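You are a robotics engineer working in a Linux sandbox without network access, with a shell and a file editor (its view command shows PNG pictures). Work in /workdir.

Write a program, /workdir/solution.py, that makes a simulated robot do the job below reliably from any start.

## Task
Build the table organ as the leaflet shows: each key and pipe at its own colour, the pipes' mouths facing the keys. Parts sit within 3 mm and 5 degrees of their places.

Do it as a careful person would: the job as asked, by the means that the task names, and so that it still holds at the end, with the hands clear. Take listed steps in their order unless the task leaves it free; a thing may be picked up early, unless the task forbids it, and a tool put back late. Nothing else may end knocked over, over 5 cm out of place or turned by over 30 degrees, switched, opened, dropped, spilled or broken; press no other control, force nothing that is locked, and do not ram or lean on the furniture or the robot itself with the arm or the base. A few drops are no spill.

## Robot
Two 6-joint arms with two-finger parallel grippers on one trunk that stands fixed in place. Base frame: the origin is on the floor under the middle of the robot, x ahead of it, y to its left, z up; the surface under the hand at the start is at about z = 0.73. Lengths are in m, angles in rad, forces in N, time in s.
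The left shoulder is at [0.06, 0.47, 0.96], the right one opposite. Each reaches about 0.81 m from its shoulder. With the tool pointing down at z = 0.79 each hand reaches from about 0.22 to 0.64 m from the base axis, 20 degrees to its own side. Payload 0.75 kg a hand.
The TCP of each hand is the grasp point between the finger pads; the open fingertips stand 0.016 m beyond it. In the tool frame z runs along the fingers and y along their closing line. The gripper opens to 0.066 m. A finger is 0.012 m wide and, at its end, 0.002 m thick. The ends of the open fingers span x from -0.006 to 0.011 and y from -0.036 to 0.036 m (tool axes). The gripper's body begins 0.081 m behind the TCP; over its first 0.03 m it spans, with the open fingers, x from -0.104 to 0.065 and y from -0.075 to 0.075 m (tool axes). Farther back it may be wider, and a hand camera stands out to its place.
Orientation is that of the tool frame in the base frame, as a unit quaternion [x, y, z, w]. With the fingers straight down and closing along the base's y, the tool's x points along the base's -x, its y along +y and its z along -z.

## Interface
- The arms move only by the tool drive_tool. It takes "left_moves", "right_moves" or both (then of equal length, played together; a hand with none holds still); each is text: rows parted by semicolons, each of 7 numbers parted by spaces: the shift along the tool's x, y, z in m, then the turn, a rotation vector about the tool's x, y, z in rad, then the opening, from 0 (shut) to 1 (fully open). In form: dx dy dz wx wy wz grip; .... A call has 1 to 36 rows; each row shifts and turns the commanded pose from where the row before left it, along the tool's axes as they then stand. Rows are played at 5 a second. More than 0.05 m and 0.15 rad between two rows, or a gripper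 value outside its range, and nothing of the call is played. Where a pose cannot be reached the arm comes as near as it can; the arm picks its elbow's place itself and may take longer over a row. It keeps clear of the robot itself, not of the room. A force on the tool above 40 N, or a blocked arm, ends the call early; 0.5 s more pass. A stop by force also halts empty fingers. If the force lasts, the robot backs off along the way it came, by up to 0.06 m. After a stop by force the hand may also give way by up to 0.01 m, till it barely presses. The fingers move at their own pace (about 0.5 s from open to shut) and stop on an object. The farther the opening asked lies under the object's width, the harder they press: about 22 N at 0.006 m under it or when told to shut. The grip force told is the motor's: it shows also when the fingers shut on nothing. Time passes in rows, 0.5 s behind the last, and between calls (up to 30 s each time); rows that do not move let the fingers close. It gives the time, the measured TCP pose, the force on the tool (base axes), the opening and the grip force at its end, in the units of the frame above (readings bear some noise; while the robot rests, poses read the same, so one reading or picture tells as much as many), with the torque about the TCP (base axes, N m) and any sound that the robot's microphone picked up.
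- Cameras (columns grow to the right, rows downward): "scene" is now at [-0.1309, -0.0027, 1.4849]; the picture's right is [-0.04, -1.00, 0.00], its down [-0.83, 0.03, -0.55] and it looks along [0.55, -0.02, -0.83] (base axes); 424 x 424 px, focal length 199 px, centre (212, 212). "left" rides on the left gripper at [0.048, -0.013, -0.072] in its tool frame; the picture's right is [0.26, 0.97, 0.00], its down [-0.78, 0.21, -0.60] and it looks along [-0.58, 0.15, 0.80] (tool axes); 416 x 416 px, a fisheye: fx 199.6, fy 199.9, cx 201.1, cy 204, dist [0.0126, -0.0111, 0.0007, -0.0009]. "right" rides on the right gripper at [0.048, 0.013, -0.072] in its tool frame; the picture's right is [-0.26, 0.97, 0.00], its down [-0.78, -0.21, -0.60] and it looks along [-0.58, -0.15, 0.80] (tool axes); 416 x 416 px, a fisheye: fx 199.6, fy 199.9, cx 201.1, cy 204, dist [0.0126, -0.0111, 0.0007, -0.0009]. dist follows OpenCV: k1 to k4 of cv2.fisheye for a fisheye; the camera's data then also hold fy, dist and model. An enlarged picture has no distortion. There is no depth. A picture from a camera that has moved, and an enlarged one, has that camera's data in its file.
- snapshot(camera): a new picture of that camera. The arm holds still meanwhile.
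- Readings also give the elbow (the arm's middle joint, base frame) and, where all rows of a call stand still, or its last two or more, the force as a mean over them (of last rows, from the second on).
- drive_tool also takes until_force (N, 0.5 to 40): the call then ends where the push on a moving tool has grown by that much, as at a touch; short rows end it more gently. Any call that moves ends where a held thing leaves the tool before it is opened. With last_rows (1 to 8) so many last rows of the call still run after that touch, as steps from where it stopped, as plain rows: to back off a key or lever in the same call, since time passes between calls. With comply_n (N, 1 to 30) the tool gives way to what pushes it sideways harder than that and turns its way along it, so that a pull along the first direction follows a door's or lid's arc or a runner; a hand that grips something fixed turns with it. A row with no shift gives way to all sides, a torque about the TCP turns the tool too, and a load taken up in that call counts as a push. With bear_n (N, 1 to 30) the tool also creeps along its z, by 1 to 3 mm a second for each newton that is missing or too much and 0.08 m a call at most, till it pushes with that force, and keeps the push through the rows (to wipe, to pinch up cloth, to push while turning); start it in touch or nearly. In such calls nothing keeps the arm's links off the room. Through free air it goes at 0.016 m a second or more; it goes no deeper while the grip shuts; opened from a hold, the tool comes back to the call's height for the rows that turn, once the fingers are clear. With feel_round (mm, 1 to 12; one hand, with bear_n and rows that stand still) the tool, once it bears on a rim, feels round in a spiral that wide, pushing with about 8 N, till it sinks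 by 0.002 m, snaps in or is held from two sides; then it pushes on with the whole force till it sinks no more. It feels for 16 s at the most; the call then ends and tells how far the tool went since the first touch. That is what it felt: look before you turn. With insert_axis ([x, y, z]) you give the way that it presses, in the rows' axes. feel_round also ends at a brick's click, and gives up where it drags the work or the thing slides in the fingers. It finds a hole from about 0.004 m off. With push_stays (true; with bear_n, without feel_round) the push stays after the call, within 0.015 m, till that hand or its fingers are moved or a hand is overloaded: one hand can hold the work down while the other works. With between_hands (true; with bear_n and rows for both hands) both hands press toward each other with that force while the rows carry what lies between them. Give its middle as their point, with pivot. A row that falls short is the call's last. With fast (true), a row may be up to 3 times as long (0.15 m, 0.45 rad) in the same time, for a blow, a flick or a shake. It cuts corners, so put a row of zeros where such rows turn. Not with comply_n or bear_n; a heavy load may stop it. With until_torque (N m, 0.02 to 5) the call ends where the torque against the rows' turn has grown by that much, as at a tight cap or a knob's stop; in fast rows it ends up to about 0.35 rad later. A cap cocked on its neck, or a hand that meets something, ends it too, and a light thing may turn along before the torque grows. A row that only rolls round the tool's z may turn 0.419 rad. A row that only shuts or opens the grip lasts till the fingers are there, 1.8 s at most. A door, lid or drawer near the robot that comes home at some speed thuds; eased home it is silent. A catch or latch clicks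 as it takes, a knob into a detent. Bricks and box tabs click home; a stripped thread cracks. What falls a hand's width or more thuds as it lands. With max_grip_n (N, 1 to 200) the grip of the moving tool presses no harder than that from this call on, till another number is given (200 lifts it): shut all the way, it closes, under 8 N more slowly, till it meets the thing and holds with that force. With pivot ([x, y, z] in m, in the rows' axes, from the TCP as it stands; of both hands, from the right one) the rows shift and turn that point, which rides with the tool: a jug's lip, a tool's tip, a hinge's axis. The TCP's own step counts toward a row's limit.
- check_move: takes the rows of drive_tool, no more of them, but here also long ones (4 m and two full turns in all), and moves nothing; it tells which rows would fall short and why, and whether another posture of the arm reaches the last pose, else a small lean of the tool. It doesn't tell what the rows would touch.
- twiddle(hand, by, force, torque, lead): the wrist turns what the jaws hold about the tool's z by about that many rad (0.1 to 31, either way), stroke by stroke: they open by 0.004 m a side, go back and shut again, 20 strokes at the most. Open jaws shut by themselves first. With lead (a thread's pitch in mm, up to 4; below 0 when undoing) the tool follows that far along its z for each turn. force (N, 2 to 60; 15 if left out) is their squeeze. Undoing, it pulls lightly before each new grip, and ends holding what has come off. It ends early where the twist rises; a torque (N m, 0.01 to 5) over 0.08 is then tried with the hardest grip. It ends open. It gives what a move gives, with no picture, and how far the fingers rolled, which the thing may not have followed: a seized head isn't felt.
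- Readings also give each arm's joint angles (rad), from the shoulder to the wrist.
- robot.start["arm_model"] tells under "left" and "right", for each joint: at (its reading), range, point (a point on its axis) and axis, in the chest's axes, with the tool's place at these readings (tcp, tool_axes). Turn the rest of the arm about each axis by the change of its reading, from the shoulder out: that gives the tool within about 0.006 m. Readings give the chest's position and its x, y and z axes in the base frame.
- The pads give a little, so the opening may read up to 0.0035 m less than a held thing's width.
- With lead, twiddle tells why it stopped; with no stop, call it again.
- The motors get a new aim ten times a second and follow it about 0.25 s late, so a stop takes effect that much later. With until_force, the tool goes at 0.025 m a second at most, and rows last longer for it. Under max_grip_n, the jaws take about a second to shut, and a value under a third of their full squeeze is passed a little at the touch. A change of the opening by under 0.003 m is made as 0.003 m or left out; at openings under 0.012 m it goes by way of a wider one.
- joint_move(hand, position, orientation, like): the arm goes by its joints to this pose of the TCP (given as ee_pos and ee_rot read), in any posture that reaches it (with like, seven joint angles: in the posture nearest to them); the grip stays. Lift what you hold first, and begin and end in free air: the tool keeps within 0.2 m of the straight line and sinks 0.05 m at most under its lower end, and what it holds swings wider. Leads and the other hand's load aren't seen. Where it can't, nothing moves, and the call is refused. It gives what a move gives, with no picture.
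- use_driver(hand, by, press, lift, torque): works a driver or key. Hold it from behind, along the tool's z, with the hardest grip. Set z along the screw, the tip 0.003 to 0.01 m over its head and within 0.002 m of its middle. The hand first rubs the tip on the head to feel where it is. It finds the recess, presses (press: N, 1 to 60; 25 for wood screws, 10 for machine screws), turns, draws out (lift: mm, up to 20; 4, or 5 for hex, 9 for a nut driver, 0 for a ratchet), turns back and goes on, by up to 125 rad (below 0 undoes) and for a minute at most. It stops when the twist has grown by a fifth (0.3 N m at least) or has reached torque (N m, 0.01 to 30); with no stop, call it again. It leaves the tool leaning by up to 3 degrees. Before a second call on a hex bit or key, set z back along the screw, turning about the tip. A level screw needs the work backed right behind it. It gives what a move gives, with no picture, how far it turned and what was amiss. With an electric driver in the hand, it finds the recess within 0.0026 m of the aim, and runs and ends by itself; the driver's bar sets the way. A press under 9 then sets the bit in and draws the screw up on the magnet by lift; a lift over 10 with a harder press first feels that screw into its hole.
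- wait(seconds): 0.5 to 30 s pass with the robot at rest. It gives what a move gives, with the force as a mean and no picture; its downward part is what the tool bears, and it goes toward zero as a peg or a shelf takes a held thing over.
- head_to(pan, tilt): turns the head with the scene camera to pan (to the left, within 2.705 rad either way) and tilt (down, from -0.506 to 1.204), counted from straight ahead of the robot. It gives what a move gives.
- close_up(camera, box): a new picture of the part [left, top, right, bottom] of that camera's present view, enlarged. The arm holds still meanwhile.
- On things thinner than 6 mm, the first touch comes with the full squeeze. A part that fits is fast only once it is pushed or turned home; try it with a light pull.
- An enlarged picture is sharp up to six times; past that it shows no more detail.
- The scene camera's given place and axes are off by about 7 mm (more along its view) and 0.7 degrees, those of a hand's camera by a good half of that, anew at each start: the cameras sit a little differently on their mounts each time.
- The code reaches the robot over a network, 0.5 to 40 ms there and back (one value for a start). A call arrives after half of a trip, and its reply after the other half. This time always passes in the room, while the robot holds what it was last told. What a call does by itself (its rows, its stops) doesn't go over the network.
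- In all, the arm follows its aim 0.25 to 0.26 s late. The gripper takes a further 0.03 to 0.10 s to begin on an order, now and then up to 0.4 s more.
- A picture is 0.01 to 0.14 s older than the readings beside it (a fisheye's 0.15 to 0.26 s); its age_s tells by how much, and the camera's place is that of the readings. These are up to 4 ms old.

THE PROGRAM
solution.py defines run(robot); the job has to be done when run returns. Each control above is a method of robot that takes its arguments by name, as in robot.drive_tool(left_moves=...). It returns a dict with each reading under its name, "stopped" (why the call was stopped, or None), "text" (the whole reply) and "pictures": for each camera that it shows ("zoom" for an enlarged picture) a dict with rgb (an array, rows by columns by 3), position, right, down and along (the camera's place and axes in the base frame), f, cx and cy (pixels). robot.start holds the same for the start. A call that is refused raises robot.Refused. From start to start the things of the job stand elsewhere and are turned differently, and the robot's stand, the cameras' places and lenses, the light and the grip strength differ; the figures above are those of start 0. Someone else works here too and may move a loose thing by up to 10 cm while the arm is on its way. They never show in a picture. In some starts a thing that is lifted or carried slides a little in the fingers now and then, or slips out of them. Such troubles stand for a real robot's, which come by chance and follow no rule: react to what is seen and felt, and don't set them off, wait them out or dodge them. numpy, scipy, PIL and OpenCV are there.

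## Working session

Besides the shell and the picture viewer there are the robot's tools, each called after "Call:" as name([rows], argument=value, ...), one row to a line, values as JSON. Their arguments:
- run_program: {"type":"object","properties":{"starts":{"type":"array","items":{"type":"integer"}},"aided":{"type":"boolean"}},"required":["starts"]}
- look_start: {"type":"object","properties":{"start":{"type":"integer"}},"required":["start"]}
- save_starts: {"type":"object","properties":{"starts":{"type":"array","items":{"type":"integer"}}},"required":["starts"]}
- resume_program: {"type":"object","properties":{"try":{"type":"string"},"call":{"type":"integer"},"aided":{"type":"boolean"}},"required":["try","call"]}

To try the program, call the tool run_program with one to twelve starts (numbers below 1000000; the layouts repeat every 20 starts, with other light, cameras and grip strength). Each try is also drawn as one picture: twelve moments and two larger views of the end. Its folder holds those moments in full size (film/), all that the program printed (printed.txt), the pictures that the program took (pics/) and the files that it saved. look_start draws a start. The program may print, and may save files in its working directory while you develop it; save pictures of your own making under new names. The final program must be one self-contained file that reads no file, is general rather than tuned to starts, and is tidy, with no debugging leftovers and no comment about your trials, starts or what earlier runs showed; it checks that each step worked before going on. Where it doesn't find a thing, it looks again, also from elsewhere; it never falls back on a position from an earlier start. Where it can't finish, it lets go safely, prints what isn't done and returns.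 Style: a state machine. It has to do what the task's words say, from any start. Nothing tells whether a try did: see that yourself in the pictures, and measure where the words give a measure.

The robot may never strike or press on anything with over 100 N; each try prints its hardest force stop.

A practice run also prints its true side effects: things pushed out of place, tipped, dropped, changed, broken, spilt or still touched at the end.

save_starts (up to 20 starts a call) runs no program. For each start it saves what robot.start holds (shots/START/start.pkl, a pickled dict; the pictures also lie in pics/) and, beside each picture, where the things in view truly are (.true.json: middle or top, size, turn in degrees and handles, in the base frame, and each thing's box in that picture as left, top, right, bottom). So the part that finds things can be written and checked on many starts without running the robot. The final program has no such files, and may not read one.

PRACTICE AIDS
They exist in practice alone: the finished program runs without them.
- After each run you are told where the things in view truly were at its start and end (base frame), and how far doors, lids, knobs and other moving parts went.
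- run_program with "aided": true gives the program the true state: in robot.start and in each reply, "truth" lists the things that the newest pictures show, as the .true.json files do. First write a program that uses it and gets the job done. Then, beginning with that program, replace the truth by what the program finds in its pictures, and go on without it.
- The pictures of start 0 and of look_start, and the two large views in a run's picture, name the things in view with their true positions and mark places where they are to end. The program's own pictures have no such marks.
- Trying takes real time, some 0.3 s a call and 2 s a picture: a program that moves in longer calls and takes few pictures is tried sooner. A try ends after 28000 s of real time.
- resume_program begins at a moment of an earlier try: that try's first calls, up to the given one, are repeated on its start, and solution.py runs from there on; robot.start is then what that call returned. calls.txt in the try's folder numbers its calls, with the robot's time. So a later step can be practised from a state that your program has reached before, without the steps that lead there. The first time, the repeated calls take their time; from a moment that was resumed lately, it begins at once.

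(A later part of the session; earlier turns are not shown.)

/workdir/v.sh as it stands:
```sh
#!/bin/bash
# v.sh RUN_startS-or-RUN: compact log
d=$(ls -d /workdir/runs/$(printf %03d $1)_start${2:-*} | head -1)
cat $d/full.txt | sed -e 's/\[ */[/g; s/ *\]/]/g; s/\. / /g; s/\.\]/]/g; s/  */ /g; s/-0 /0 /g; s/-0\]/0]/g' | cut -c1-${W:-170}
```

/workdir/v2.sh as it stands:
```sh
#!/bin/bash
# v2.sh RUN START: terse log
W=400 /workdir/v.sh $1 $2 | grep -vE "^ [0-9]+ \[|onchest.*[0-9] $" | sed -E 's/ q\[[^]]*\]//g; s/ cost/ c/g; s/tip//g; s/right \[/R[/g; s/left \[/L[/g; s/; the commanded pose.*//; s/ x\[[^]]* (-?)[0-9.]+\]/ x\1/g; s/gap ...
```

Call:
run_program(starts=[1129,249,251,254,258,269,240,242,243,245,247,256])

```text
start 1129: the program ran to its end; ended at 1688 s after 1572 calls; force stops 0; side effects: none; picture: runs/045_start1129/film.png
truly, at the start (base frame, m): organ wind chest middle [0.617, -0.064, 0.769], turned 8.0 degrees; black key rail middle [0.315, -0.192, 0.748], turned -95.0 degrees; pipe rack board middle [0.398, -0.116, 0.75], turned -91.0 degrees; red organ key middle [0.632, -0.419, 0.738], turned -69.0 degrees; orange organ key middle [0.369, -0.506, 0.738], turned 97.0 degrees; yellow organ key middle [0.612, -0.662, 0.738], turned 167.0 degrees; green organ key middle [0.354, -0.396, 0.738], turned -73.0 degrees; teal organ key middle [0.376, -0.577, 0.738], turned 57.0 degrees; blue organ key middle [0.516, -0.585, 0.738], turned -36.0 degrees; purple organ key middle [0.43, -0.452, 0.738], turned -93.0 degrees; pink organ key middle [0.607, -0.278, 0.738], turned 90.0 degrees; red lipped organ pipe middle [0.545, 0.199, 0.841], turned -73.0 degrees; orange lipped organ pipe middle [0.527, 0.315, 0.833], turned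 -95.0 degrees; yellow lipped organ pipe middle [0.553, 0.142, 0.825], turned -76.0 degrees; green lipped organ pipe middle [0.536, 0.256, 0.821], turned -61.0 degrees; teal lipped organ pipe middle [0.465, 0.246, 0.815], turned -87.0 degrees
truly, at the end (base frame, m): organ wind chest middle [0.438, -0.032, 0.769], turned 1.0 degrees; black key rail middle [0.438, -0.039, 0.805], turned 1.0 degrees; pipe rack board middle [0.437, 0.024, 0.806], turned -179.0 degrees; red organ key middle [0.313, -0.075, 0.804], turned 2.0 degrees; orange organ key middle [0.35, -0.073, 0.804], turned 1.0 degrees; yellow organ key middle [0.385, -0.073, 0.804], turned 1.0 degrees; green organ key middle [0.421, -0.073, 0.804], turned 1.0 degrees; teal organ key middle [0.458, -0.071, 0.804], turned 2.0 degrees; blue organ key middle [0.494, -0.071, 0.804], turned 1.0 degrees; purple organ key middle [0.53, -0.07, 0.804], turned 2.0 degrees; pink organ key middle [0.566, -0.069, 0.804], turned 1.0 degrees; red lipped organ pipe middle [0.311, 0.019, 0.891], turned 1.0 degrees; orange lipped organ pipe middle [0.347, 0.021, 0.883], turned 1.0 degrees; yellow lipped organ pipe middle [0.383, 0.021, 0.875], turned 1.0 degrees; green lipped organ pipe middle [0.419, 0.022, 0.872], turned 1.0 degrees; teal lipped organ pipe middle [0.455, 0.023, 0.865], turned 3.0 degrees
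Setback: the pink key can't be taken to its place as it is held.
Setback: the pink pipe can't be taken to its place as it is held.
Setback: the pink pipe doesn't sit right.
The organ is built.

start 249: the program ran to its end; ended at 1583 s after 1464 calls; force stops 0; side effects: none; picture: runs/045_start249/film.png
truly, at the start (base frame, m): organ wind chest middle [0.617, -0.064, 0.769], turned 8.0 degrees; black key rail middle [0.315, -0.192, 0.748], turned -95.0 degrees; pipe rack board middle [0.398, -0.116, 0.75], turned -91.0 degrees; red organ key middle [0.632, -0.419, 0.738], turned -69.0 degrees; orange organ key middle [0.369, -0.506, 0.738], turned 97.0 degrees; yellow organ key middle [0.612, -0.662, 0.738], turned 167.0 degrees; green organ key middle [0.354, -0.396, 0.738], turned -73.0 degrees; teal organ key middle [0.376, -0.577, 0.738], turned 57.0 degrees; blue organ key middle [0.516, -0.585, 0.738], turned -36.0 degrees; purple organ key middle [0.43, -0.452, 0.738], turned -93.0 degrees; pink organ key middle [0.607, -0.278, 0.738], turned 90.0 degrees; red lipped organ pipe middle [0.545, 0.199, 0.841], turned -73.0 degrees; orange lipped organ pipe middle [0.527, 0.315, 0.833], turned -95.0 degrees; yellow lipped organ pipe middle [0.553, 0.142, 0.825], turned -76.0 degrees; green lipped organ pipe middle [0.536, 0.256, 0.821], turned -61.0 degrees; teal lipped organ pipe middle [0.465, 0.246, 0.815], turned -87.0 degrees
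truly, at the end (base frame, m): organ wind chest middle [0.435, -0.03, 0.769], turned 1.0 degrees; black key rail middle [0.436, -0.038, 0.805], turned -179.0 degrees; pipe rack board middle [0.434, 0.025, 0.806], turned -179.0 degrees; red organ key middle [0.311, -0.072, 0.804], turned 1.0 degrees; orange organ key middle [0.346, -0.071, 0.804], turned 0.0 degrees; yellow organ key middle [0.383, -0.07, 0.804], turned 0.0 degrees; green organ key middle [0.418, -0.07, 0.804], turned 2.0 degrees; teal organ key middle [0.454, -0.071, 0.804], turned 1.0 degrees; blue organ key middle [0.49, -0.069, 0.804], turned 1.0 degrees; purple organ key middle [0.527, -0.069, 0.804], turned 1.0 degrees; pink organ key middle [0.563, -0.068, 0.804], turned 1.0 degrees; red lipped organ pipe middle [0.309, 0.022, 0.891], turned 1.0 degrees; orange lipped organ pipe middle [0.345, 0.023, 0.883], turned 0.0 degrees; yellow lipped organ pipe middle [0.38, 0.024, 0.875], turned 0.0 degrees; green lipped organ pipe middle [0.417, 0.024, 0.872], turned 1.0 degrees; teal lipped organ pipe middle [0.452, 0.025, 0.865], turned 1.0 degrees
Setback: the key rail has left the hand.
Setback: the left arm was stopped: stopped (left hand): the held thing left the tool; the commanded pose is now the measured one.
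Setback: the pink key can't be taken to its place as it is held.
Setback: the pink key doesn't go in.
The organ is built.

start 251: the program ran to its end; ended at 1672 s after 1688 calls; force stops 1, the hardest at 40 N; side effects: none; picture: runs/045_start251/film.png
truly, at the start (base frame, m): organ wind chest middle [0.545, 0.056, 0.769], turned -92.0 degrees; black key rail middle [0.3, 0.069, 0.748], turned -90.0 degrees; pipe rack board middle [0.391, 0.055, 0.75], turned -87.0 degrees; red organ key middle [0.556, -0.237, 0.738], turned -89.0 degrees; orange organ key middle [0.382, -0.287, 0.738], turned -85.0 degrees; yellow organ key middle [0.507, -0.414, 0.738], turned 50.0 degrees; green organ key middle [0.429, -0.174, 0.738], turned 118.0 degrees; teal organ key middle [0.348, -0.392, 0.738], turned 169.0 degrees; blue organ key middle [0.492, -0.339, 0.738], turned -98.0 degrees; purple organ key middle [0.425, -0.241, 0.738], turned -83.0 degrees; pink organ key middle [0.568, -0.175, 0.738], turned -75.0 degrees; red lipped organ pipe middle [0.474, 0.353, 0.841], turned -105.0 degrees; orange lipped organ pipe middle [0.52, 0.46, 0.833], turned -127.0 degrees; yellow lipped organ pipe middle [0.451, 0.3, 0.825], turned -108.0 degrees; green lipped organ pipe middle [0.497, 0.406, 0.821], turned -93.0 degrees; teal lipped organ pipe middle [0.431, 0.435, 0.815], turned -119.0 degrees
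truly, at the end (base frame, m): organ wind chest middle [0.498, 0.051, 0.769], turned -92.0 degrees; black key rail middle [0.491, 0.051, 0.805], turned 88.0 degrees; pipe rack board middle [0.554, 0.049, 0.806], turned 88.0 degrees; red organ key middle [0.463, 0.178, 0.804], turned -92.0 degrees; orange organ key middle [0.46, 0.143, 0.804], turned -92.0 degrees; yellow organ key middle [0.46, 0.107, 0.804], turned -92.0 degrees; green organ key middle [0.46, 0.07, 0.804], turned -92.0 degrees; teal organ key middle [0.458, 0.033, 0.804], turned -91.0 degrees; blue organ key middle [0.456, -0.003, 0.804], turned -92.0 degrees; purple organ key middle [0.456, -0.038, 0.804], turned -92.0 degrees; pink organ key middle [0.455, -0.074, 0.804], turned -92.0 degrees; red lipped organ pipe middle [0.557, 0.175, 0.891], turned -89.0 degrees; orange lipped organ pipe middle [0.556, 0.139, 0.883], turned -92.0 degrees; yellow lipped organ pipe middle [0.554, 0.103, 0.875], turned -92.0 degrees; green lipped organ pipe middle [0.554, 0.067, 0.872], turned -92.0 degrees; teal lipped organ pipe middle [0.552, 0.03, 0.865], turned -92.0 degrees
Setback: the left arm was stopped: stopped (left hand): the force on the tool passed its limit at 40 N (the readings are from after the stop); the com
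Setback: the red key can't be taken to its place as it is held.
Setback: the green pipe doesn't sit right.
Setback: the orange pipe doesn't sit right.
Setback: the orange pipe doesn't sit right.
The organ is built.

start 254: the program ran to its end; ended at 1550 s after 1498 calls; force stops 0; side effects: none; picture: runs/045_start254/film.png
truly, at the start (base frame, m): organ wind chest middle [0.551, 0.0, 0.769], turned 156.0 degrees; black key rail middle [0.24, 0.034, 0.748], turned -92.0 degrees; pipe rack board middle [0.299, -0.08, 0.75], turned -92.0 degrees; red organ key middle [0.464, -0.342, 0.738], turned -96.0 degrees; orange organ key middle [0.25, -0.441, 0.738], turned 176.0 degrees; yellow organ key middle [0.457, -0.453, 0.738], turned 95.0 degrees; green organ key middle [0.275, -0.28, 0.738], turned -84.0 degrees; teal organ key middle [0.441, -0.534, 0.738], turned 73.0 degrees; blue organ key middle [0.432, -0.397, 0.738], turned -89.0 degrees; purple organ key middle [0.246, -0.326, 0.738], turned -91.0 degrees; pink organ key middle [0.375, -0.218, 0.738], turned -30.0 degrees; red lipped organ pipe middle [0.402, 0.3, 0.841], turned -70.0 degrees; orange lipped organ pipe middle [0.377, 0.414, 0.833], turned -92.0 degrees; yellow lipped organ pipe middle [0.414, 0.244, 0.825], turned -73.0 degrees; green lipped organ pipe middle [0.39, 0.357, 0.821], turned -58.0 degrees; teal lipped organ pipe middle [0.319, 0.343, 0.815], turned -84.0 degrees
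truly, at the end (base frame, m): organ wind chest middle [0.478, 0.023, 0.769], turned 163.0 degrees; black key rail middle [0.48, 0.031, 0.805], turned -17.0 degrees; pipe rack board middle [0.461, -0.03, 0.806], turned -17.0 degrees; red organ key middle [0.611, 0.025, 0.804], turned 163.0 degrees; orange organ key middle [0.575, 0.035, 0.804], turned 163.0 degrees; yellow organ key middle [0.542, 0.046, 0.804], turned 163.0 degrees; green organ key middle [0.507, 0.057, 0.804], turned 163.0 degrees; teal organ key middle [0.472, 0.067, 0.804], turned 163.0 degrees; blue organ key middle [0.439, 0.078, 0.804], turned 163.0 degrees; purple organ key middle [0.404, 0.088, 0.804], turned 163.0 degrees; pink organ key middle [0.37, 0.098, 0.804], turned 163.0 degrees; red lipped organ pipe middle [0.582, -0.066, 0.891], turned 163.0 degrees; orange lipped organ pipe middle [0.548, -0.056, 0.883], turned 163.0 degrees; yellow lipped organ pipe middle [0.514, -0.045, 0.875], turned 163.0 degrees; green lipped organ pipe middle [0.479, -0.034, 0.872], turned 163.0 degrees; teal lipped organ pipe middle [0.444, -0.024, 0.865], turned 163.0 degrees
Setback: the red key can't be taken to its place as it is held.
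Setback: the red pipe doesn't sit right.
Setback: the red pipe doesn't sit right.
The organ is built.

start 258: the program ran to its end; ended at 1989 s after 1743 calls; force stops 0; side effects: none; picture: runs/045_start258/film.png
truly, at the start (base frame, m): organ wind chest middle [0.529, -0.015, 0.769], turned -177.0 degrees; black key rail middle [0.215, 0.072, 0.748], turned -89.0 degrees; pipe rack board middle [0.302, -0.027, 0.75], turned -95.0 degrees; red organ key middle [0.549, -0.377, 0.738], turned 10.0 degrees; orange organ key middle [0.246, -0.388, 0.738], turned -117.0 degrees; yellow organ key middle [0.423, -0.531, 0.738], turned -125.0 degrees; green organ key middle [0.269, -0.292, 0.738], turned -134.0 degrees; teal organ key middle [0.313, -0.526, 0.738], turned 21.0 degrees; blue organ key middle [0.443, -0.394, 0.738], turned -73.0 degrees; purple organ key middle [0.392, -0.334, 0.738], turned 96.0 degrees; pink organ key middle [0.45, -0.236, 0.738], turned -125.0 degrees; red lipped organ pipe middle [0.548, 0.215, 0.841], turned -57.0 degrees; orange lipped organ pipe middle [0.5, 0.321, 0.833], turned -79.0 degrees; yellow lipped organ pipe middle [0.573, 0.163, 0.825], turned -60.0 degrees; green lipped organ pipe middle [0.524, 0.268, 0.821], turned -45.0 degrees; teal lipped organ pipe middle [0.459, 0.239, 0.815], turned -71.0 degrees
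truly, at the end (base frame, m): organ wind chest middle [0.43, -0.018, 0.769], turned 169.0 degrees; black key rail middle [0.224, 0.055, 0.746], turned -90.0 degrees; pipe rack board middle [0.192, 0.392, 0.746], turned 104.0 degrees; red organ key middle [0.562, -0.003, 0.804], turned 169.0 degrees; orange organ key middle [0.526, 0.004, 0.804], turned 169.0 degrees; yellow organ key middle [0.49, 0.012, 0.804], turned 169.0 degrees; green organ key middle [0.456, 0.018, 0.804], turned 169.0 degrees; teal organ key middle [0.419, 0.024, 0.804], turned 169.0 degrees; blue organ key middle [0.384, 0.031, 0.804], turned 169.0 degrees; purple organ key middle [0.349, 0.038, 0.804], turned 169.0 degrees; pink organ key middle [0.314, 0.045, 0.804], turned 169.0 degrees; red lipped organ pipe middle [0.548, 0.215, 0.841], turned -57.0 degrees; orange lipped organ pipe middle [0.5, 0.321, 0.833], turned -79.0 degrees; yellow lipped organ pipe middle [0.573, 0.163, 0.825], turned -60.0 degrees; green lipped organ pipe middle [0.524, 0.268, 0.821], turned -45.0 degrees; teal lipped organ pipe middle [0.459, 0.239, 0.815], turned -71.0 degrees
Setback: the fingers missed the key rail.
Setback: the fingers missed the key rail.
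Setback: the left arm was stopped: stopped (left hand): the held thing left the tool; the commanded pose is now the measured one.
Setback: the green key doesn't sit right.
Setback: the teal key isn't where it was.
Setback: the blue key doesn't sit right.
Setback: the left arm fell short.
Setback: no hand can reach the key rail.
Setback: no hand can reach the key rail.
Setback: no hand can reach the key rail.
Setback: no hand can reach the key rail.
Setback: no hand can reach the key rail.
Not in place: key rail, pipe rack, red pipe, orange pipe, yellow pipe, green pipe, teal pipe, blue pipe, purple pipe, pink pipe.

start 269: the program ran to its end; ended at 1684 s after 1575 calls; force stops 0; side effects: none; picture: runs/045_start269/film.png
truly, at the start (base frame, m): organ wind chest middle [0.617, -0.064, 0.769], turned 8.0 degrees; black key rail middle [0.315, -0.192, 0.748], turned -95.0 degrees; pipe rack board middle [0.398, -0.116, 0.75], turned -90.0 degrees; red organ key middle [0.632, -0.418, 0.738], turned -69.0 degrees; orange organ key middle [0.369, -0.506, 0.738], turned 97.0 degrees; yellow organ key middle [0.612, -0.662, 0.738], turned 167.0 degrees; green organ key middle [0.354, -0.396, 0.738], turned -73.0 degrees; teal organ key middle [0.376, -0.577, 0.738], turned 57.0 degrees; blue organ key middle [0.516, -0.585, 0.738], turned -36.0 degrees; purple organ key middle [0.43, -0.452, 0.738], turned -93.0 degrees; pink organ key middle [0.607, -0.278, 0.738], turned 90.0 degrees; red lipped organ pipe middle [0.545, 0.2, 0.841], turned -73.0 degrees; orange lipped organ pipe middle [0.527, 0.315, 0.833], turned -95.0 degrees; yellow lipped organ pipe middle [0.553, 0.142, 0.825], turned -76.0 degrees; green lipped organ pipe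 middle [0.536, 0.257, 0.821], turned -61.0 degrees; teal lipped organ pipe middle [0.465, 0.246, 0.815], turned -87.0 degrees
truly, at the end (base frame, m): organ wind chest middle [0.437, -0.031, 0.769], turned 0.0 degrees; black key rail middle [0.437, -0.039, 0.805], turned -180.0 degrees; pipe rack board middle [0.437, 0.025, 0.806], turned 0.0 degrees; red organ key middle [0.312, -0.072, 0.804], turned 1.0 degrees; orange organ key middle [0.348, -0.072, 0.804], turned 0.0 degrees; yellow organ key middle [0.384, -0.07, 0.804], turned 0.0 degrees; green organ key middle [0.419, -0.072, 0.804], turned 0.0 degrees; teal organ key middle [0.456, -0.07, 0.804], turned 1.0 degrees; blue organ key middle [0.492, -0.07, 0.804], turned 1.0 degrees; purple organ key middle [0.528, -0.07, 0.804], turned 1.0 degrees; pink organ key middle [0.564, -0.07, 0.804], turned 1.0 degrees; red lipped organ pipe middle [0.311, 0.022, 0.891], turned 0.0 degrees; orange lipped organ pipe middle [0.346, 0.024, 0.883], turned 0.0 degrees; yellow lipped organ pipe middle [0.383, 0.023, 0.875], turned 0.0 degrees; green lipped organ pipe middle [0.419, 0.024, 0.872], turned 1.0 degrees; teal lipped organ pipe middle [0.455, 0.024, 0.865], turned 0.0 degrees
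Setback: the pink key can't be taken to its place as it is held.
Setback: the green pipe doesn't sit right.
Setback: the red pipe doesn't sit right.
The organ is built.

start 240: the program ran to its end; ended at 1161 s after 1203 calls; force stops 0; side effects: none; picture: runs/045_start240/film.png
truly, at the start (base frame, m): organ wind chest middle [0.497, -0.026, 0.769], turned 87.0 degrees; black key rail middle [0.271, 0.009, 0.748], turned -91.0 degrees; pipe rack board middle [0.358, -0.001, 0.75], turned -95.0 degrees; red organ key middle [0.597, -0.286, 0.738], turned -168.0 degrees; orange organ key middle [0.373, -0.339, 0.738], turned -80.0 degrees; yellow organ key middle [0.498, -0.514, 0.738], turned -172.0 degrees; green organ key middle [0.317, -0.236, 0.738], turned -97.0 degrees; teal organ key middle [0.336, -0.468, 0.738], turned -174.0 degrees; blue organ key middle [0.466, -0.332, 0.738], turned 154.0 degrees; purple organ key middle [0.333, -0.287, 0.738], turned -88.0 degrees; pink organ key middle [0.488, -0.251, 0.738], turned -85.0 degrees; red lipped organ pipe middle [0.448, 0.271, 0.841], turned -81.0 degrees; orange lipped organ pipe middle [0.445, 0.388, 0.833], turned -103.0 degrees; yellow lipped organ pipe middle [0.45, 0.213, 0.825], turned -84.0 degrees; green lipped organ pipe middle [0.447, 0.329, 0.821], turned -69.0 degrees; teal lipped organ pipe middle [0.375, 0.328, 0.815], turned -95.0 degrees
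truly, at the end (base frame, m): organ wind chest middle [0.497, -0.026, 0.769], turned 87.0 degrees; black key rail middle [0.506, -0.026, 0.805], turned -93.0 degrees; pipe rack board middle [0.441, -0.024, 0.806], turned -93.0 degrees; red organ key middle [0.532, -0.154, 0.804], turned 87.0 degrees; orange organ key middle [0.533, -0.117, 0.804], turned 87.0 degrees; yellow organ key middle [0.535, -0.081, 0.804], turned 88.0 degrees; green organ key middle [0.535, -0.046, 0.804], turned 88.0 degrees; teal organ key middle [0.538, -0.01, 0.804], turned 87.0 degrees; blue organ key middle [0.539, 0.025, 0.804], turned 87.0 degrees; purple organ key middle [0.541, 0.062, 0.804], turned 87.0 degrees; pink organ key middle [0.544, 0.099, 0.804], turned 88.0 degrees; red lipped organ pipe middle [0.437, -0.15, 0.891], turned 87.0 degrees; orange lipped organ pipe middle [0.439, -0.114, 0.883], turned 87.0 degrees; yellow lipped organ pipe middle [0.441, -0.078, 0.875], turned 88.0 degrees; green lipped organ pipe middle [0.442, -0.041, 0.872], turned 88.0 degrees; teal lipped organ pipe middle [0.444, -0.006, 0.865], turned 87.0 degrees
Setback: the teal key isn't where it was.
Setback: the pink key can't be taken to its place as it is held.
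The organ is built.

start 242: the program ran to its end; ended at 1464 s after 1546 calls; force stops 0; side effects: none; picture: runs/045_start242/film.png
truly, at the start (base frame, m): organ wind chest middle [0.482, 0.022, 0.769], turned -92.0 degrees; black key rail middle [0.259, 0.022, 0.748], turned -91.0 degrees; pipe rack board middle [0.342, 0.027, 0.75], turned -85.0 degrees; red organ key middle [0.532, -0.27, 0.738], turned -80.0 degrees; orange organ key middle [0.461, -0.406, 0.738], turned -96.0 degrees; yellow organ key middle [0.514, -0.485, 0.738], turned -178.0 degrees; green organ key middle [0.362, -0.231, 0.738], turned -106.0 degrees; teal organ key middle [0.278, -0.462, 0.738], turned 36.0 degrees; blue organ key middle [0.505, -0.341, 0.738], turned -114.0 degrees; purple organ key middle [0.378, -0.33, 0.738], turned -81.0 degrees; pink organ key middle [0.477, -0.203, 0.738], turned -100.0 degrees; red lipped organ pipe middle [0.55, 0.339, 0.841], turned -65.0 degrees; orange lipped organ pipe middle [0.515, 0.451, 0.833], turned -87.0 degrees; yellow lipped organ pipe middle [0.567, 0.284, 0.825], turned -68.0 degrees; green lipped organ pipe middle [0.532, 0.394, 0.821], turned -53.0 degrees; teal lipped organ pipe middle [0.463, 0.374, 0.815], turned -79.0 degrees
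truly, at the end (base frame, m): organ wind chest middle [0.484, 0.02, 0.769], turned -92.0 degrees; black key rail middle [0.476, 0.02, 0.805], turned -92.0 degrees; pipe rack board middle [0.54, 0.019, 0.806], turned -92.0 degrees; red organ key middle [0.448, 0.148, 0.804], turned -92.0 degrees; orange organ key middle [0.447, 0.112, 0.804], turned -92.0 degrees; yellow organ key middle [0.445, 0.076, 0.804], turned -92.0 degrees; green organ key middle [0.445, 0.04, 0.804], turned -93.0 degrees; teal organ key middle [0.443, 0.004, 0.804], turned -92.0 degrees; blue organ key middle [0.442, -0.032, 0.804], turned -92.0 degrees; purple organ key middle [0.44, -0.067, 0.804], turned -92.0 degrees; pink organ key middle [0.439, -0.104, 0.804], turned -92.0 degrees; red lipped organ pipe middle [0.543, 0.144, 0.891], turned -92.0 degrees; orange lipped organ pipe middle [0.542, 0.109, 0.883], turned -92.0 degrees; yellow lipped organ pipe middle [0.54, 0.073, 0.875], turned -92.0 degrees; green lipped organ pipe middle [0.539, 0.037, 0.872], turned -92.0 degrees; teal lipped organ pipe middle [0.538, 0.0, 0.865], turned -92.0 degrees
Setback: the red key can't be taken to its place as it is held.
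Setback: the red key isn't where it was.
Setback: the orange key can't be taken to its place as it is held.
Setback: the orange pipe doesn't sit right.
Setback: the pink pipe doesn't sit right.
The organ is built.

start 243: the program ran to its end; ended at 1373 s after 1414 calls; force stops 0; side effects: none; picture: runs/045_start243/film.png
truly, at the start (base frame, m): organ wind chest middle [0.487, 0.013, 0.769], turned -91.0 degrees; black key rail middle [0.278, -0.01, 0.748], turned -89.0 degrees; pipe rack board middle [0.358, 0.013, 0.75], turned -90.0 degrees; red organ key middle [0.454, -0.296, 0.738], turned -92.0 degrees; orange organ key middle [0.347, -0.377, 0.738], turned -63.0 degrees; yellow organ key middle [0.491, -0.453, 0.738], turned 158.0 degrees; green organ key middle [0.325, -0.222, 0.738], turned 110.0 degrees; teal organ key middle [0.286, -0.492, 0.738], turned 144.0 degrees; blue organ key middle [0.562, -0.329, 0.738], turned -117.0 degrees; purple organ key middle [0.301, -0.294, 0.738], turned -73.0 degrees; pink organ key middle [0.562, -0.229, 0.738], turned 3.0 degrees; red lipped organ pipe middle [0.471, 0.332, 0.841], turned -74.0 degrees; orange lipped organ pipe middle [0.455, 0.448, 0.833], turned -96.0 degrees; yellow lipped organ pipe middle [0.479, 0.275, 0.825], turned -77.0 degrees; green lipped organ pipe middle [0.463, 0.389, 0.821], turned -62.0 degrees; teal lipped organ pipe middle [0.391, 0.38, 0.815], turned -88.0 degrees
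truly, at the end (base frame, m): organ wind chest middle [0.488, 0.014, 0.769], turned -90.0 degrees; black key rail middle [0.48, 0.013, 0.805], turned -91.0 degrees; pipe rack board middle [0.544, 0.013, 0.806], turned -90.0 degrees; red organ key middle [0.449, 0.141, 0.804], turned -91.0 degrees; orange organ key middle [0.448, 0.105, 0.804], turned -91.0 degrees; yellow organ key middle [0.448, 0.067, 0.804], turned -90.0 degrees; green organ key middle [0.449, 0.032, 0.804], turned -91.0 degrees; teal organ key middle [0.449, -0.004, 0.804], turned -90.0 degrees; blue organ key middle [0.448, -0.04, 0.804], turned -90.0 degrees; purple organ key middle [0.447, -0.077, 0.804], turned -91.0 degrees; pink organ key middle [0.448, -0.112, 0.804], turned -91.0 degrees; red lipped organ pipe middle [0.544, 0.139, 0.891], turned -90.0 degrees; orange lipped organ pipe middle [0.544, 0.103, 0.883], turned -90.0 degrees; yellow lipped organ pipe middle [0.543, 0.067, 0.875], turned -90.0 degrees; green lipped organ pipe middle [0.543, 0.031, 0.872], turned -90.0 degrees; teal lipped organ pipe middle [0.542, -0.005, 0.865], turned -91.0 degrees
The organ is built.

start 245: the program ran to its end; ended at 3571 s after 3287 calls; force stops 0; side effects: none; picture: runs/045_start245/film.png
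truly, at the start (base frame, m): organ wind chest middle [0.493, -0.05, 0.769], turned -90.0 degrees; black key rail middle [0.265, -0.043, 0.748], turned -96.0 degrees; pipe rack board middle [0.352, -0.054, 0.75], turned -98.0 degrees; red organ key middle [0.494, -0.343, 0.738], turned -112.0 degrees; orange organ key middle [0.376, -0.391, 0.738], turned -99.0 degrees; yellow organ key middle [0.425, -0.525, 0.738], turned -41.0 degrees; green organ key middle [0.359, -0.256, 0.738], turned 88.0 degrees; teal organ key middle [0.283, -0.375, 0.738], turned -8.0 degrees; blue organ key middle [0.49, -0.452, 0.738], turned 179.0 degrees; purple organ key middle [0.369, -0.327, 0.738], turned -97.0 degrees; pink organ key middle [0.469, -0.266, 0.738], turned 78.0 degrees; red lipped organ pipe middle [0.455, 0.23, 0.841], turned -88.0 degrees; orange lipped organ pipe middle [0.467, 0.346, 0.833], turned -110.0 degrees; yellow lipped organ pipe middle [0.449, 0.172, 0.825], turned -91.0 degrees; green lipped organ pipe middle [0.461, 0.288, 0.821], turned -76.0 degrees; teal lipped organ pipe middle [0.389, 0.295, 0.815], turned -102.0 degrees
truly, at the end (base frame, m): organ wind chest middle [0.5, -0.076, 0.769], turned -94.0 degrees; black key rail middle [0.493, -0.075, 0.805], turned 86.0 degrees; pipe rack board middle [0.56, -0.081, 0.81], turned -94.0 degrees; red organ key middle [0.469, 0.052, 0.804], turned -94.0 degrees; orange organ key middle [0.466, 0.016, 0.804], turned -94.0 degrees; yellow organ key middle [0.464, -0.019, 0.804], turned -95.0 degrees; green organ key middle [0.461, -0.055, 0.804], turned -94.0 degrees; teal organ key middle [0.46, -0.091, 0.804], turned -94.0 degrees; blue organ key middle [0.457, -0.127, 0.804], turned -94.0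 degrees; purple organ key middle [0.454, -0.163, 0.804], turned -94.0 degrees; pink organ key middle [0.452, -0.198, 0.804], turned -94.0 degrees; red lipped organ pipe middle [0.58, 0.301, 0.743], turned -17.0 degrees; orange lipped organ pipe middle [0.587, 0.01, 0.881], turned -79.0 degrees; yellow lipped organ pipe middle [0.472, -0.416, 0.742], turned 171.0 degrees; green lipped organ pipe middle [0.312, -0.23, 0.743], turned 180.0 degrees; teal lipped organ pipe middle [0.573, -0.098, 0.864], turned -108.0 degrees
Setback: the red key isn't where it was.
Setback: the red key isn't where it was.
Setback: the red key can't be taken to its place as it is held.
Setback: the orange key doesn't go in.
Setback: the pink pipe doesn't go in.
Setback: the red pipe doesn't sit right.
Setback: the orange pipe doesn't sit right.
Setback: the chest isn't where it was.
Setback: the orange pipe doesn't go in.
Setback: the orange pipe can't be lined up.
Setback: the left arm can't reach there.
Setback: the left arm can't reach there.
Not in place: pipe rack, red pipe, orange pipe, yellow pipe, green pipe, teal pipe, blue pipe, purple pipe, pink pipe.

start 247: the program ran to its end; ended at 1458 s after 1518 calls; force stops 0; side effects: none; picture: runs/045_start247/film.png
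truly, at the start (base frame, m): organ wind chest middle [0.507, -0.026, 0.769], turned -90.0 degrees; black key rail middle [0.269, -0.088, 0.748], turned -92.0 degrees; pipe rack board middle [0.333, 0.051, 0.75], turned -92.0 degrees; red organ key middle [0.539, -0.341, 0.738], turned -73.0 degrees; orange organ key middle [0.335, -0.45, 0.738], turned -168.0 degrees; yellow organ key middle [0.471, -0.484, 0.738], turned -147.0 degrees; green organ key middle [0.355, -0.179, 0.738], turned -77.0 degrees; teal organ key middle [0.407, -0.467, 0.738], turned 6.0 degrees; blue organ key middle [0.361, -0.283, 0.738], turned -112.0 degrees; purple organ key middle [0.414, -0.363, 0.738], turned -97.0 degrees; pink organ key middle [0.541, -0.261, 0.738], turned -93.0 degrees; red lipped organ pipe middle [0.558, 0.262, 0.841], turned -92.0 degrees; orange lipped organ pipe middle [0.579, 0.377, 0.833], turned -114.0 degrees; yellow lipped organ pipe middle [0.547, 0.205, 0.825], turned -95.0 degrees; green lipped organ pipe middle [0.568, 0.319, 0.821], turned -80.0 degrees; teal lipped organ pipe middle [0.497, 0.332, 0.815], turned -106.0 degrees
truly, at the end (base frame, m): organ wind chest middle [0.507, -0.026, 0.769], turned -90.0 degrees; black key rail middle [0.499, -0.027, 0.805], turned 90.0 degrees; pipe rack board middle [0.562, -0.027, 0.806], turned -90.0 degrees; red organ key middle [0.467, 0.101, 0.804], turned -90.0 degrees; orange organ key middle [0.468, 0.065, 0.804], turned -90.0 degrees; yellow organ key middle [0.467, 0.027, 0.804], turned -89.0 degrees; green organ key middle [0.467, -0.008, 0.804], turned -90.0 degrees; teal organ key middle [0.467, -0.043, 0.804], turned -90.0 degrees; blue organ key middle [0.466, -0.08, 0.804], turned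 -90.0 degrees; purple organ key middle [0.468, -0.116, 0.804], turned -90.0 degrees; pink organ key middle [0.468, -0.152, 0.804], turned -90.0 degrees; red lipped organ pipe middle [0.561, 0.1, 0.891], turned -90.0 degrees; orange lipped organ pipe middle [0.561, 0.064, 0.883], turned -90.0 degrees; yellow lipped organ pipe middle [0.561, 0.028, 0.875], turned -90.0 degrees; green lipped organ pipe middle [0.561, -0.008, 0.872], turned -91.0 degrees; teal lipped organ pipe middle [0.561, -0.045, 0.865], turned -90.0 degrees
Setback: the red key can't be taken to its place as it is held.
Setback: the orange key doesn't go in.
Setback: the orange key doesn't go in.
The organ is built.

start 256: the program ran to its end; ended at 1363 s after 1415 calls; force stops 0; side effects: none; picture: runs/045_start256/film.png
truly, at the start (base frame, m): organ wind chest middle [0.482, 0.014, 0.769], turned -83.0 degrees; black key rail middle [0.255, -0.033, 0.748], turned -89.0 degrees; pipe rack board middle [0.322, -0.031, 0.75], turned -91.0 degrees; red organ key middle [0.487, -0.298, 0.738], turned -86.0 degrees; orange organ key middle [0.397, -0.391, 0.738], turned -172.0 degrees; yellow organ key middle [0.561, -0.487, 0.738], turned 5.0 degrees; green organ key middle [0.311, -0.24, 0.738], turned -86.0 degrees; teal organ key middle [0.302, -0.416, 0.738], turned -165.0 degrees; blue organ key middle [0.507, -0.359, 0.738], turned -105.0 degrees; purple organ key middle [0.334, -0.293, 0.738], turned -84.0 degrees; pink organ key middle [0.467, -0.217, 0.738], turned -94.0 degrees; red lipped organ pipe middle [0.488, 0.344, 0.841], turned -73.0 degrees; orange lipped organ pipe middle [0.47, 0.46, 0.833], turned -95.0 degrees; yellow lipped organ pipe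 middle [0.496, 0.287, 0.825], turned -76.0 degrees; green lipped organ pipe middle [0.479, 0.402, 0.821], turned -61.0 degrees; teal lipped organ pipe middle [0.408, 0.391, 0.815], turned -87.0 degrees
truly, at the end (base frame, m): organ wind chest middle [0.482, 0.014, 0.769], turned -83.0 degrees; black key rail middle [0.474, 0.013, 0.805], turned -83.0 degrees; pipe rack board middle [0.537, 0.021, 0.806], turned -83.0 degrees; red organ key middle [0.427, 0.134, 0.804], turned -83.0 degrees; orange organ key middle [0.43, 0.098, 0.804], turned -83.0 degrees; yellow organ key middle [0.436, 0.062, 0.804], turned -82.0 degrees; green organ key middle [0.44, 0.027, 0.804], turned -83.0 degrees; teal organ key middle [0.444, -0.009, 0.804], turned -83.0 degrees; blue organ key middle [0.45, -0.045, 0.804], turned -83.0 degrees; purple organ key middle [0.454, -0.08, 0.804], turned -83.0 degrees; pink organ key middle [0.458, -0.116, 0.804], turned -83.0 degrees; red lipped organ pipe middle [0.519, 0.146, 0.891], turned -83.0 degrees; orange lipped organ pipe middle [0.525, 0.111, 0.883], turned -83.0 degrees; yellow lipped organ pipe middle [0.529, 0.075, 0.875], turned -82.0 degrees; green lipped organ pipe middle [0.534, 0.039, 0.872], turned -83.0 degrees; teal lipped organ pipe middle [0.538, 0.003, 0.865], turned -83.0 degrees
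Setback: the red key can't be taken to its place as it is held.
Setback: the orange key doesn't go in.
Setback: the red pipe doesn't sit right.
The organ is built.
```

```bash
cd /workdir && ./v2.sh 45 258 | cut -c1-170 | grep -v -E "^ (closed|next)" | head -120
```

```text
 nofit 14 purple pipe 0.43 33
 nofit 14 purple pipe 0.33 28
survey [14] missing [] chest [551.83 -3.39] -176.4
calibrated [70] [array([-13., -9., 4., 17., -18., 35]), array([-6., -2., -0., 24., -35., -24])] [array([-1.4, -4.2, 2.5, 1.4, 1 , 
 nofit 76 blue key 0.46 31
 nofit 76 purple pipe 0.39 30
survey [76] missing [] chest [535.96 -12.12] -176.3
pull [76] R[170 56 -7] z[0 0 -1] x g7 c0.18 [-110.83 2.01]
aside [76] key rail L[0 0 25] z[0 -0.2 -1] x g7 c1.13
 REFUSED 95 
 TEXT 95 t: 131.1 left_ee_pos: [0.2135, 0.0691, 0.7606] left_ee_rot: [0.716, 0.69, -0.065, -0.084] left_contact_force: [3.0, -5.2,
 REFUSED 96 
 TEXT 96 t: 131.8 left_ee_pos: [0.2135, 0.0693, 0.7606] left_ee_rot: [0.716, 0.69, -0.065, -0.084] left_contact_force: [2.1, -5.7,
Setback: the fingers missed the key rail.
survey [111] missing [] chest [535.96 -12.11] -176.3
pull [111] R[170 56 -7] z[0 0 -1] x g7 c0.18 [-110.83 2.02]
aside [111] key rail L[0 0 27] z[0 -0.4 -0.9] x g7 c1.88
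 REFUSED 122 
 TEXT 122 t: 187.4 left_ee_pos: [0.21, 0.0637, 0.7817] left_ee_rot: [0.704, 0.679, -0.143, -0.15] left_contact_force: [1.4, 1.7, 2
 REFUSED 126 
 REFUSED 130 
Setback: the fingers missed the key rail.
survey [144] missing [] chest [535.97 -12.1] -176.3
pull [144] R[170 56 -7] z[0 0 -1] x g7 c0.18 [-110.83 2.02]
aside [144] pipe rack L[0 0 28] z[0 0 -1] x g16 c0.00
 STOPPED 176 joint_move stopped (left hand): the held thing left the tool
Setback: the left arm was stopped: stopped (left hand): the held thing left the tool
survey [183] missing ['pipe rack'] chest [535.98 -12.07] -176.3
looked [226] missing ['pipe rack']
pull [226] R[170 56 -7] z[0 0 -1] x g7 c0.18 [-110.84 2.02]
survey [256] missing ['pipe rack'] chest [435.95 -16.03] 169.5
[259 374s] red key: R[0 32 7] z[0 -0.6 -0.8] x g16 c0.75
 REFUSED 279 
[305 417s] orange key: R[0 32 7] z[0 -0.4 -0.9] x g16 c0.16
[348 453s] yellow key: R[0 32 7] z[0 -0.4 -0.9] x g16 c0.24
[393 491s] green key: R[0 32 7] z[0 -0.4 -0.9] x g16 c0.16
 onchest 439 green key [-0.9 0.1 0.4 2.2 2 -1.7] 0.98/48 1.00/60 BAD
Setback: the green key doesn't sit right.
survey [442] missing ['pipe rack'] chest [435.91 -16.03] 169.5
[445 534s] green key: R[0 32 7] z[0 -0.4 -0.9] x g11 c0.26
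 onchest 499 green key [-1.1 0.4 0.2 2.1 2.3 -1.7] 0.98/48 1.00/59 BAD
 near 506 green key facing 0.90
[509 590s] teal key: R[0 32 7] z[0 -0.4 -0.9] x g16 c0.30
Setback: the teal key isn't where it was.
survey [526] missing ['pipe rack'] chest [435.91 -16.02] 169.5
[529 608s] teal key: R[0 32 6] z[0 -0.2 -1] x- g16 c0.27
[571 644s] blue key: R[0 -14 6] z[0 -0.2 -1] x g16 c0.07
[616 681s] purple key: R[0 32 5] z[0 0 -1] x g16 c0.10
[660 717s] pink key: R[0 10 6] z[0 -0.2 -1] x- g16 c0.06
 onchest 709 blue key [-1 -0.2 0.2 1.8 2.7 -1.7] 0.91/49 0.97/62 BAD
Setback: the blue key doesn't sit right.
survey [712] missing ['pipe rack'] chest [435.9 -16.03] 169.5
[715 762s] blue key: L[0 10 5] z[0 0 -1] x g7 c0.41
[766 809s] key rail: L[-72 0 27] z[0 -0.4 -0.9] x g7 c4.93
 REFUSED 779 
 TEXT 779 t: 825.2 left_ee_pos: [0.2078, 0.1486, 0.7722] left_ee_rot: [-0.667, 0.718, 0.149, -0.13] left_contact_force: [0.8, -1.5
Setback: the left arm fell short.
survey [790] missing ['pipe rack'] chest [436.11 -16.11] 169.5
 nofit 793 key rail 0.32 53
 nofit 793 key rail 0.31 50
 nofit 793 key rail 0.34 58
 nofit 793 key rail 0.33 56
 nofit 793 key rail 0.40 62
 nofit 793 key rail 0.41 62
 nofit 793 key rail 0.37 63
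 nofit 793 key rail 0.40 65
 nofit 793 key rail 0.47 64
 nofit 793 key rail 0.47 60
 nofit 793 key rail 0.48 71
 SLID 793 124mm 0.36/59 -> 0.47/61
 nofit 793 key rail 0.36 59
Setback: no hand can reach the key rail.
 nofit 796 key rail 0.32 53
 nofit 796 key rail 0.32 54
 nofit 796 key rail 0.39 66
 nofit 796 key rail 0.40 60
 nofit 796 key rail 0.35 57
 nofit 796 key rail 0.41 62
 nofit 796 key rail 0.48 73
 nofit 796 key rail 0.47 68
 nofit 796 key rail 0.43 62
 nofit 796 key rail 0.41 50
survey [796] missing ['key rail', 'pipe rack'] chest [436.09 -16.12] 169.5
 found 804 key rail [159 -273 767] [91 0 180] 1.00 [0]
 nofit 843 pipe rack 0.42 31
 nofit 843 pipe rack 0.44 42
 nofit 843 pipe rack 0.41 41
 nofit 843 pipe rack 0.38 39
looked [851] missing ['pipe rack']
 nofit 855 key rail 0.35 53
 nofit 855 key rail 0.35 53
 nofit 855 key rail 0.35 53
 nofit 855 key rail 0.35 53
 nofit 855 key rail 0.31 51
 nofit 855 key rail 0.33 55
 nofit 855 key rail 0.33 55
 nofit 855 key rail 0.45 68
 nofit 855 key rail 0.32 52
 nofit 855 key rail 0.39 63
 nofit 855 key rail 0.39 63
 nofit 855 key rail 0.41 41
 nofit 855 key rail 0.36 42
 nofit 855 key rail 0.42 46
 nofit 855 key rail 0.38 30
 nofit 855 key rail 0.39 37
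 nofit 855 key rail 0.34 42
 nofit 855 key rail 0.42 61
Setback: no hand can reach the key rail.
 nofit 861 key rail 0.31 50
 nofit 861 key rail 0.34 58
 nofit 861 key rail 0.32 54
 nofit 861 key rail 0.41 64
 nofit 861 key rail 0.40 64
 nofit 861 key rail 0.41 67
 nofit 861 key rail 0.39 60
 nofit 861 key rail 0.47 70
 nofit 861 key rail 0.49 68
 SLID 861 116mm 0.40/70 -> 0.54/73
survey [861] missing ['key rail', 'pipe rack'] chest [436.09 -16.11] 169.5
 found 869 key rail [159 -297 767] [91 0 -180] 1.00 [0]
```

```bash
cd /workdir && ./v2.sh 45 245 | cut -c1-170 | awk '/pipe rack:/{f=1} f' | grep -v -E "^ (nofit|SLID)" | head -120
```

```text
[734 692s] pipe rack: R[36 0 31] z[-0.5 0 -0.9] x g16 c0.58
 closed [749] w30.9
 next [753] R[36 0 31] z[-0.5 0 -0.9] x g14 c1.00
 STOPPED 773 drive_tool stopped in row 2 (right hand): it sank and bears again, or is held from two sides
[790 746s] green pipe: L[0 0 151] z[0 0 -1] x g16 c0.05
 closed [806] w22.5
 next [809] L[0 0 150] z[0 0 -1] x g14 c0.66 | R[0 0 114] z[-1 0 -0.2] x- g14 c0.00
 closed [831] w22.5
 next [841] R[-1 0 114] z[-1 0 -0.2] x- g14 c2.24
 REFUSED 842 
[874 839s] yellow pipe: L[0 0 158] z[0 0 -1] x g16 c0.05
 closed [896] w23.3
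 next [899] L[-1 0 158] z[0 0 -1] x g14 c0.03 | R[0 6 75] z[0 1 0] x g14 c0.00
 closed [919] w23.3
 next [928] R[0 6 75] z[0 1 0] x g14 c0.50 | L[0 0 121] z[0.9 0 -0.4] x g14 c0.00
 closed [947] w23.3
 next [955] L[0 0 121] z[0.9 0 -0.4] x g14 c0.84
 REFUSED 958 
[986 961s] orange pipe: L[0 0 135] z[0.8 0 -0.6] x g16 c0.41
 closed [1000] w24.1
 next [1003] L[0 0 134] z[0.8 0 -0.6] x g14 c1.15
[1025 997s] red pipe: L[0 0 195] z[0.9 0 -0.4] x g16 c0.48
 closed [1039] w25.0
 next [1042] L[0 0 195] z[0.9 0 -0.4] x g14 c0.90
[1084 1049s] teal pipe: L[0 0 140] z[0.3 0 -0.9] x g16 c0.09
 closed [1097] w21.7
 next [1100] L[0 0 140] z[0.3 0 -0.9] x g14 c0.44 | R[0 0 100] z[-0.8 0 -0.6] x g14 c0.00
 closed [1120] w21.7
 next [1130] R[-1 0 99] z[-0.8 0 -0.6] x g14 c0.63
[1157 1134s] blue pipe: L[0 0 129] z[0.3 0 -0.9] x g16 c0.09
 closed [1175] w20.9
 next [1178] L[0 0 128] z[0.3 0 -0.9] x g14 c0.47 | R[0 0 89] z[-0.8 0 -0.6] x g14 c0.00
 closed [1200] w20.9
 next [1209] R[-1 0 89] z[-0.8 0 -0.6] x g14 c0.63
[1238 1223s] purple pipe: L[0 0 118] z[0.3 0 -0.9] x g16 c0.09
 closed [1255] w20.2
 next [1258] L[0 0 118] z[0.3 0 -0.9] x g14 c0.48 | R[0 0 79] z[-0.8 0 -0.6] x g14 c0.00
 REFUSED 1262 
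 closed [1283] w20.2
 next [1292] R[0 0 79] z[-0.8 0 -0.6] x g14 c0.63
 REFUSED 1296 
[1327 1313s] pink pipe: L[0 0 114] z[0.3 0 -0.9] x g16 c0.09
 closed [1345] w19.2
 next [1348] L[0 0 113] z[0.3 0 -0.9] x g14 c0.49 | R[0 0 74] z[-0.8 0 -0.6] x g14 c0.00
 REFUSED 1362 
 REFUSED 1363 
 REFUSED 1366 
 REFUSED 1367 
 closed [1370] w19.2
 next [1378] R[0 0 73] z[-0.8 0 -0.6] x g14 c0.82
 REFUSED 1381 
Setback: the pink pipe doesn't go in.
 next [1402] R[0 0 73] z[-0.8 0 -0.6] x g14 c2.12
 onchest 1429 red pipe [0 0.1 0.7 -4.6 -2.1 0.2] 0.90/87 0.89/87 BAD
 onchest 1429 orange pipe [-0.1 0.1 0.7 -4.4 0.1 0.6] 0.85/117 0.85/118 BAD
 onchest 1429 yellow pipe [-0.1 0.1 0.7 -4.3 0 0] 0.84/109 0.84/109 BAD
 onchest 1429 green pipe [0.1 0.2 0.7 -4.1 0.1 0] 0.82/103 0.81/103 BAD
 onchest 1429 teal pipe [-0.1 0.3 0.7 -4 -2.1 0.8] 0.80/90 0.76/86 BAD
 onchest 1429 blue pipe [0 0.3 0.7 -3.8 0 -0.8] 0.81/61 0.83/62 BAD
 onchest 1429 purple pipe [0 0.3 0.7 -3.6 -0.1 -0.5] 0.85/63 0.85/62 BAD
Setback: the red pipe doesn't sit right.
survey [1432] missing [] chest [499.95 -50.54] -89.9
 closed [1451] w25.0
 straightened [1464] red pipe L[0 0 152] z[0.8 0 -0.6] x g16 c0.44
 onchest 1473 orange pipe [0 0.1 0.4 -2.3 0.5 0.6] 0.83/115 0.83/115 BAD
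 onchest 1473 yellow pipe [0 0.2 0.5 -2.1 0.1 0.3] 0.85/111 0.86/113 BAD
 onchest 1473 green pipe [0.1 0.2 0.4 -2.1 0.5 0.1] 0.79/99 0.80/102 BAD
 onchest 1473 teal pipe [-0.1 0.2 0.3 -2.1 -2.2 1] 0.81/92 0.80/91 BAD
 onchest 1473 blue pipe [0 0.2 0.4 -2 0.6 -0.5] 0.81/61 0.81/61 BAD
 onchest 1473 purple pipe [0.1 0.2 0.4 -1.9 0.6 -0.7] 0.88/63 0.86/62 BAD
Setback: the orange pipe doesn't sit right.
survey [1476] missing [] chest [499.76 -50.55] -90.0
 closed [1502] w25.2
Setback: the chest isn't where it was.
survey [1512] missing [] chest [505.15 -77.31] -94.2
 next [1512] L[13 -10 132] z[1 0 -0.2] x g14 c0.23 | R[0 -7 75] z[0 -1 0] x- g14 c0.00
 closed [1534] w25.0
 next [1543] R[-1 -6 75] z[0 -1 0] x- g14 c0.40 | L[0 -5 158] z[0 1 -0.2] x g14 c0.00
 closed [1563] w25.0
 next [1571] L[0 -4 159] z[0 1 -0.2] x g5 c11.92
Setback: the orange pipe doesn't go in.
 next [1604] L[0 -3 163] z[0 0.9 0.5] x g14 c0.01 | R[0 -7 75] z[0 -1 0] x- g14 c0.00
 REFUSED 1608 
 closed [1630] w25.2
 next [1638] R[-1 -5 75] z[0 -1 0] x- g14 c0.45 | L[0 -5 178] z[0 1 -0.2] x g14 c0.00
 REFUSED 1641 
 closed [1666] w25.0
 next [1674] L[0 -5 178] z[0 1 -0.2] x g5 c11.07
Setback: the orange pipe can't be lined up.
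 next [1731] L[0 -4 200] z[0 0.8 0.6] x g14 c0.20 | R[0 -5 75] z[0 -0.9 0.3] x- g14 c0.00
 closed [1757] w25.0
 next [1766] R[-1 -5 74] z[0 -0.9 0.3] x- g14 c1.04 | L[0 -5 158] z[0 1 -0.2] x g14 c0.00
 REFUSED 1767 
 REFUSED 1768 
 closed [1789] w25.0
 next [1798] L[0 -6 158] z[0 1 -0.2] x g5 c10.32
Setback: the left arm can't reach there.
 next [1838] L[0 -4 159] z[0 0.8 0.6] x g14 c0.02 | R[0 -7 75] z[0 -1 0] x- g14 c0.00
 closed [1862] w25.0
 next [1871] R[0 -3 74] z[0 -1 0] x- g14 c1.05 | L[0 -5 178] z[0 1 -0.2] x g14 c0.00
 REFUSED 1874 
 closed [1893] w25.0
 next [1902] L[0 -5 178] z[0 1 -0.2] x g5 c12.41
Setback: the left arm can't reach there.
 next [1956] L[0 -3 192] z[0 0.7 0.7] x g14 c0.25 | R[0 -7 75] z[0 -1 0] x- g14 c0.00
 closed [1983] w25.0
 next [1991] R[-1 -5 76] z[0 -1 0] x- g14 c0.40 | L[0 0 158] z[1 0 -0.2] x g14 c0.00
 closed [2013] w25.0
 next [2022] L[0 0 160] z[1 0 -0.2] x g14 c13.00
 REFUSED 2026 
Setback: the left arm can't reach there.
 next [2067] L[5 -2 145] z[0.9 0 0.3] x g14 c0.00 | R[-7 0 75] z[-1 0 0] x g14 c0.00
 closed [2092] w26.0
 next [2099] R[-7 -1 75] z[-1 0 0] x g14 c0.34 | L[0 0 136] z[0.9 0 -0.4] x g14 c0.00
 REFUSED 2103 
 closed [2127] w25.0
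 next [2135] L[-1 0 135] z[0.9 0 -0.4] x g14 c14.62
Setback: the left arm finds no free way.
 set down [2144] [595.6 370.9 804.73]
survey [2152] missing [] chest [505.31 -77.26] -94.2
```

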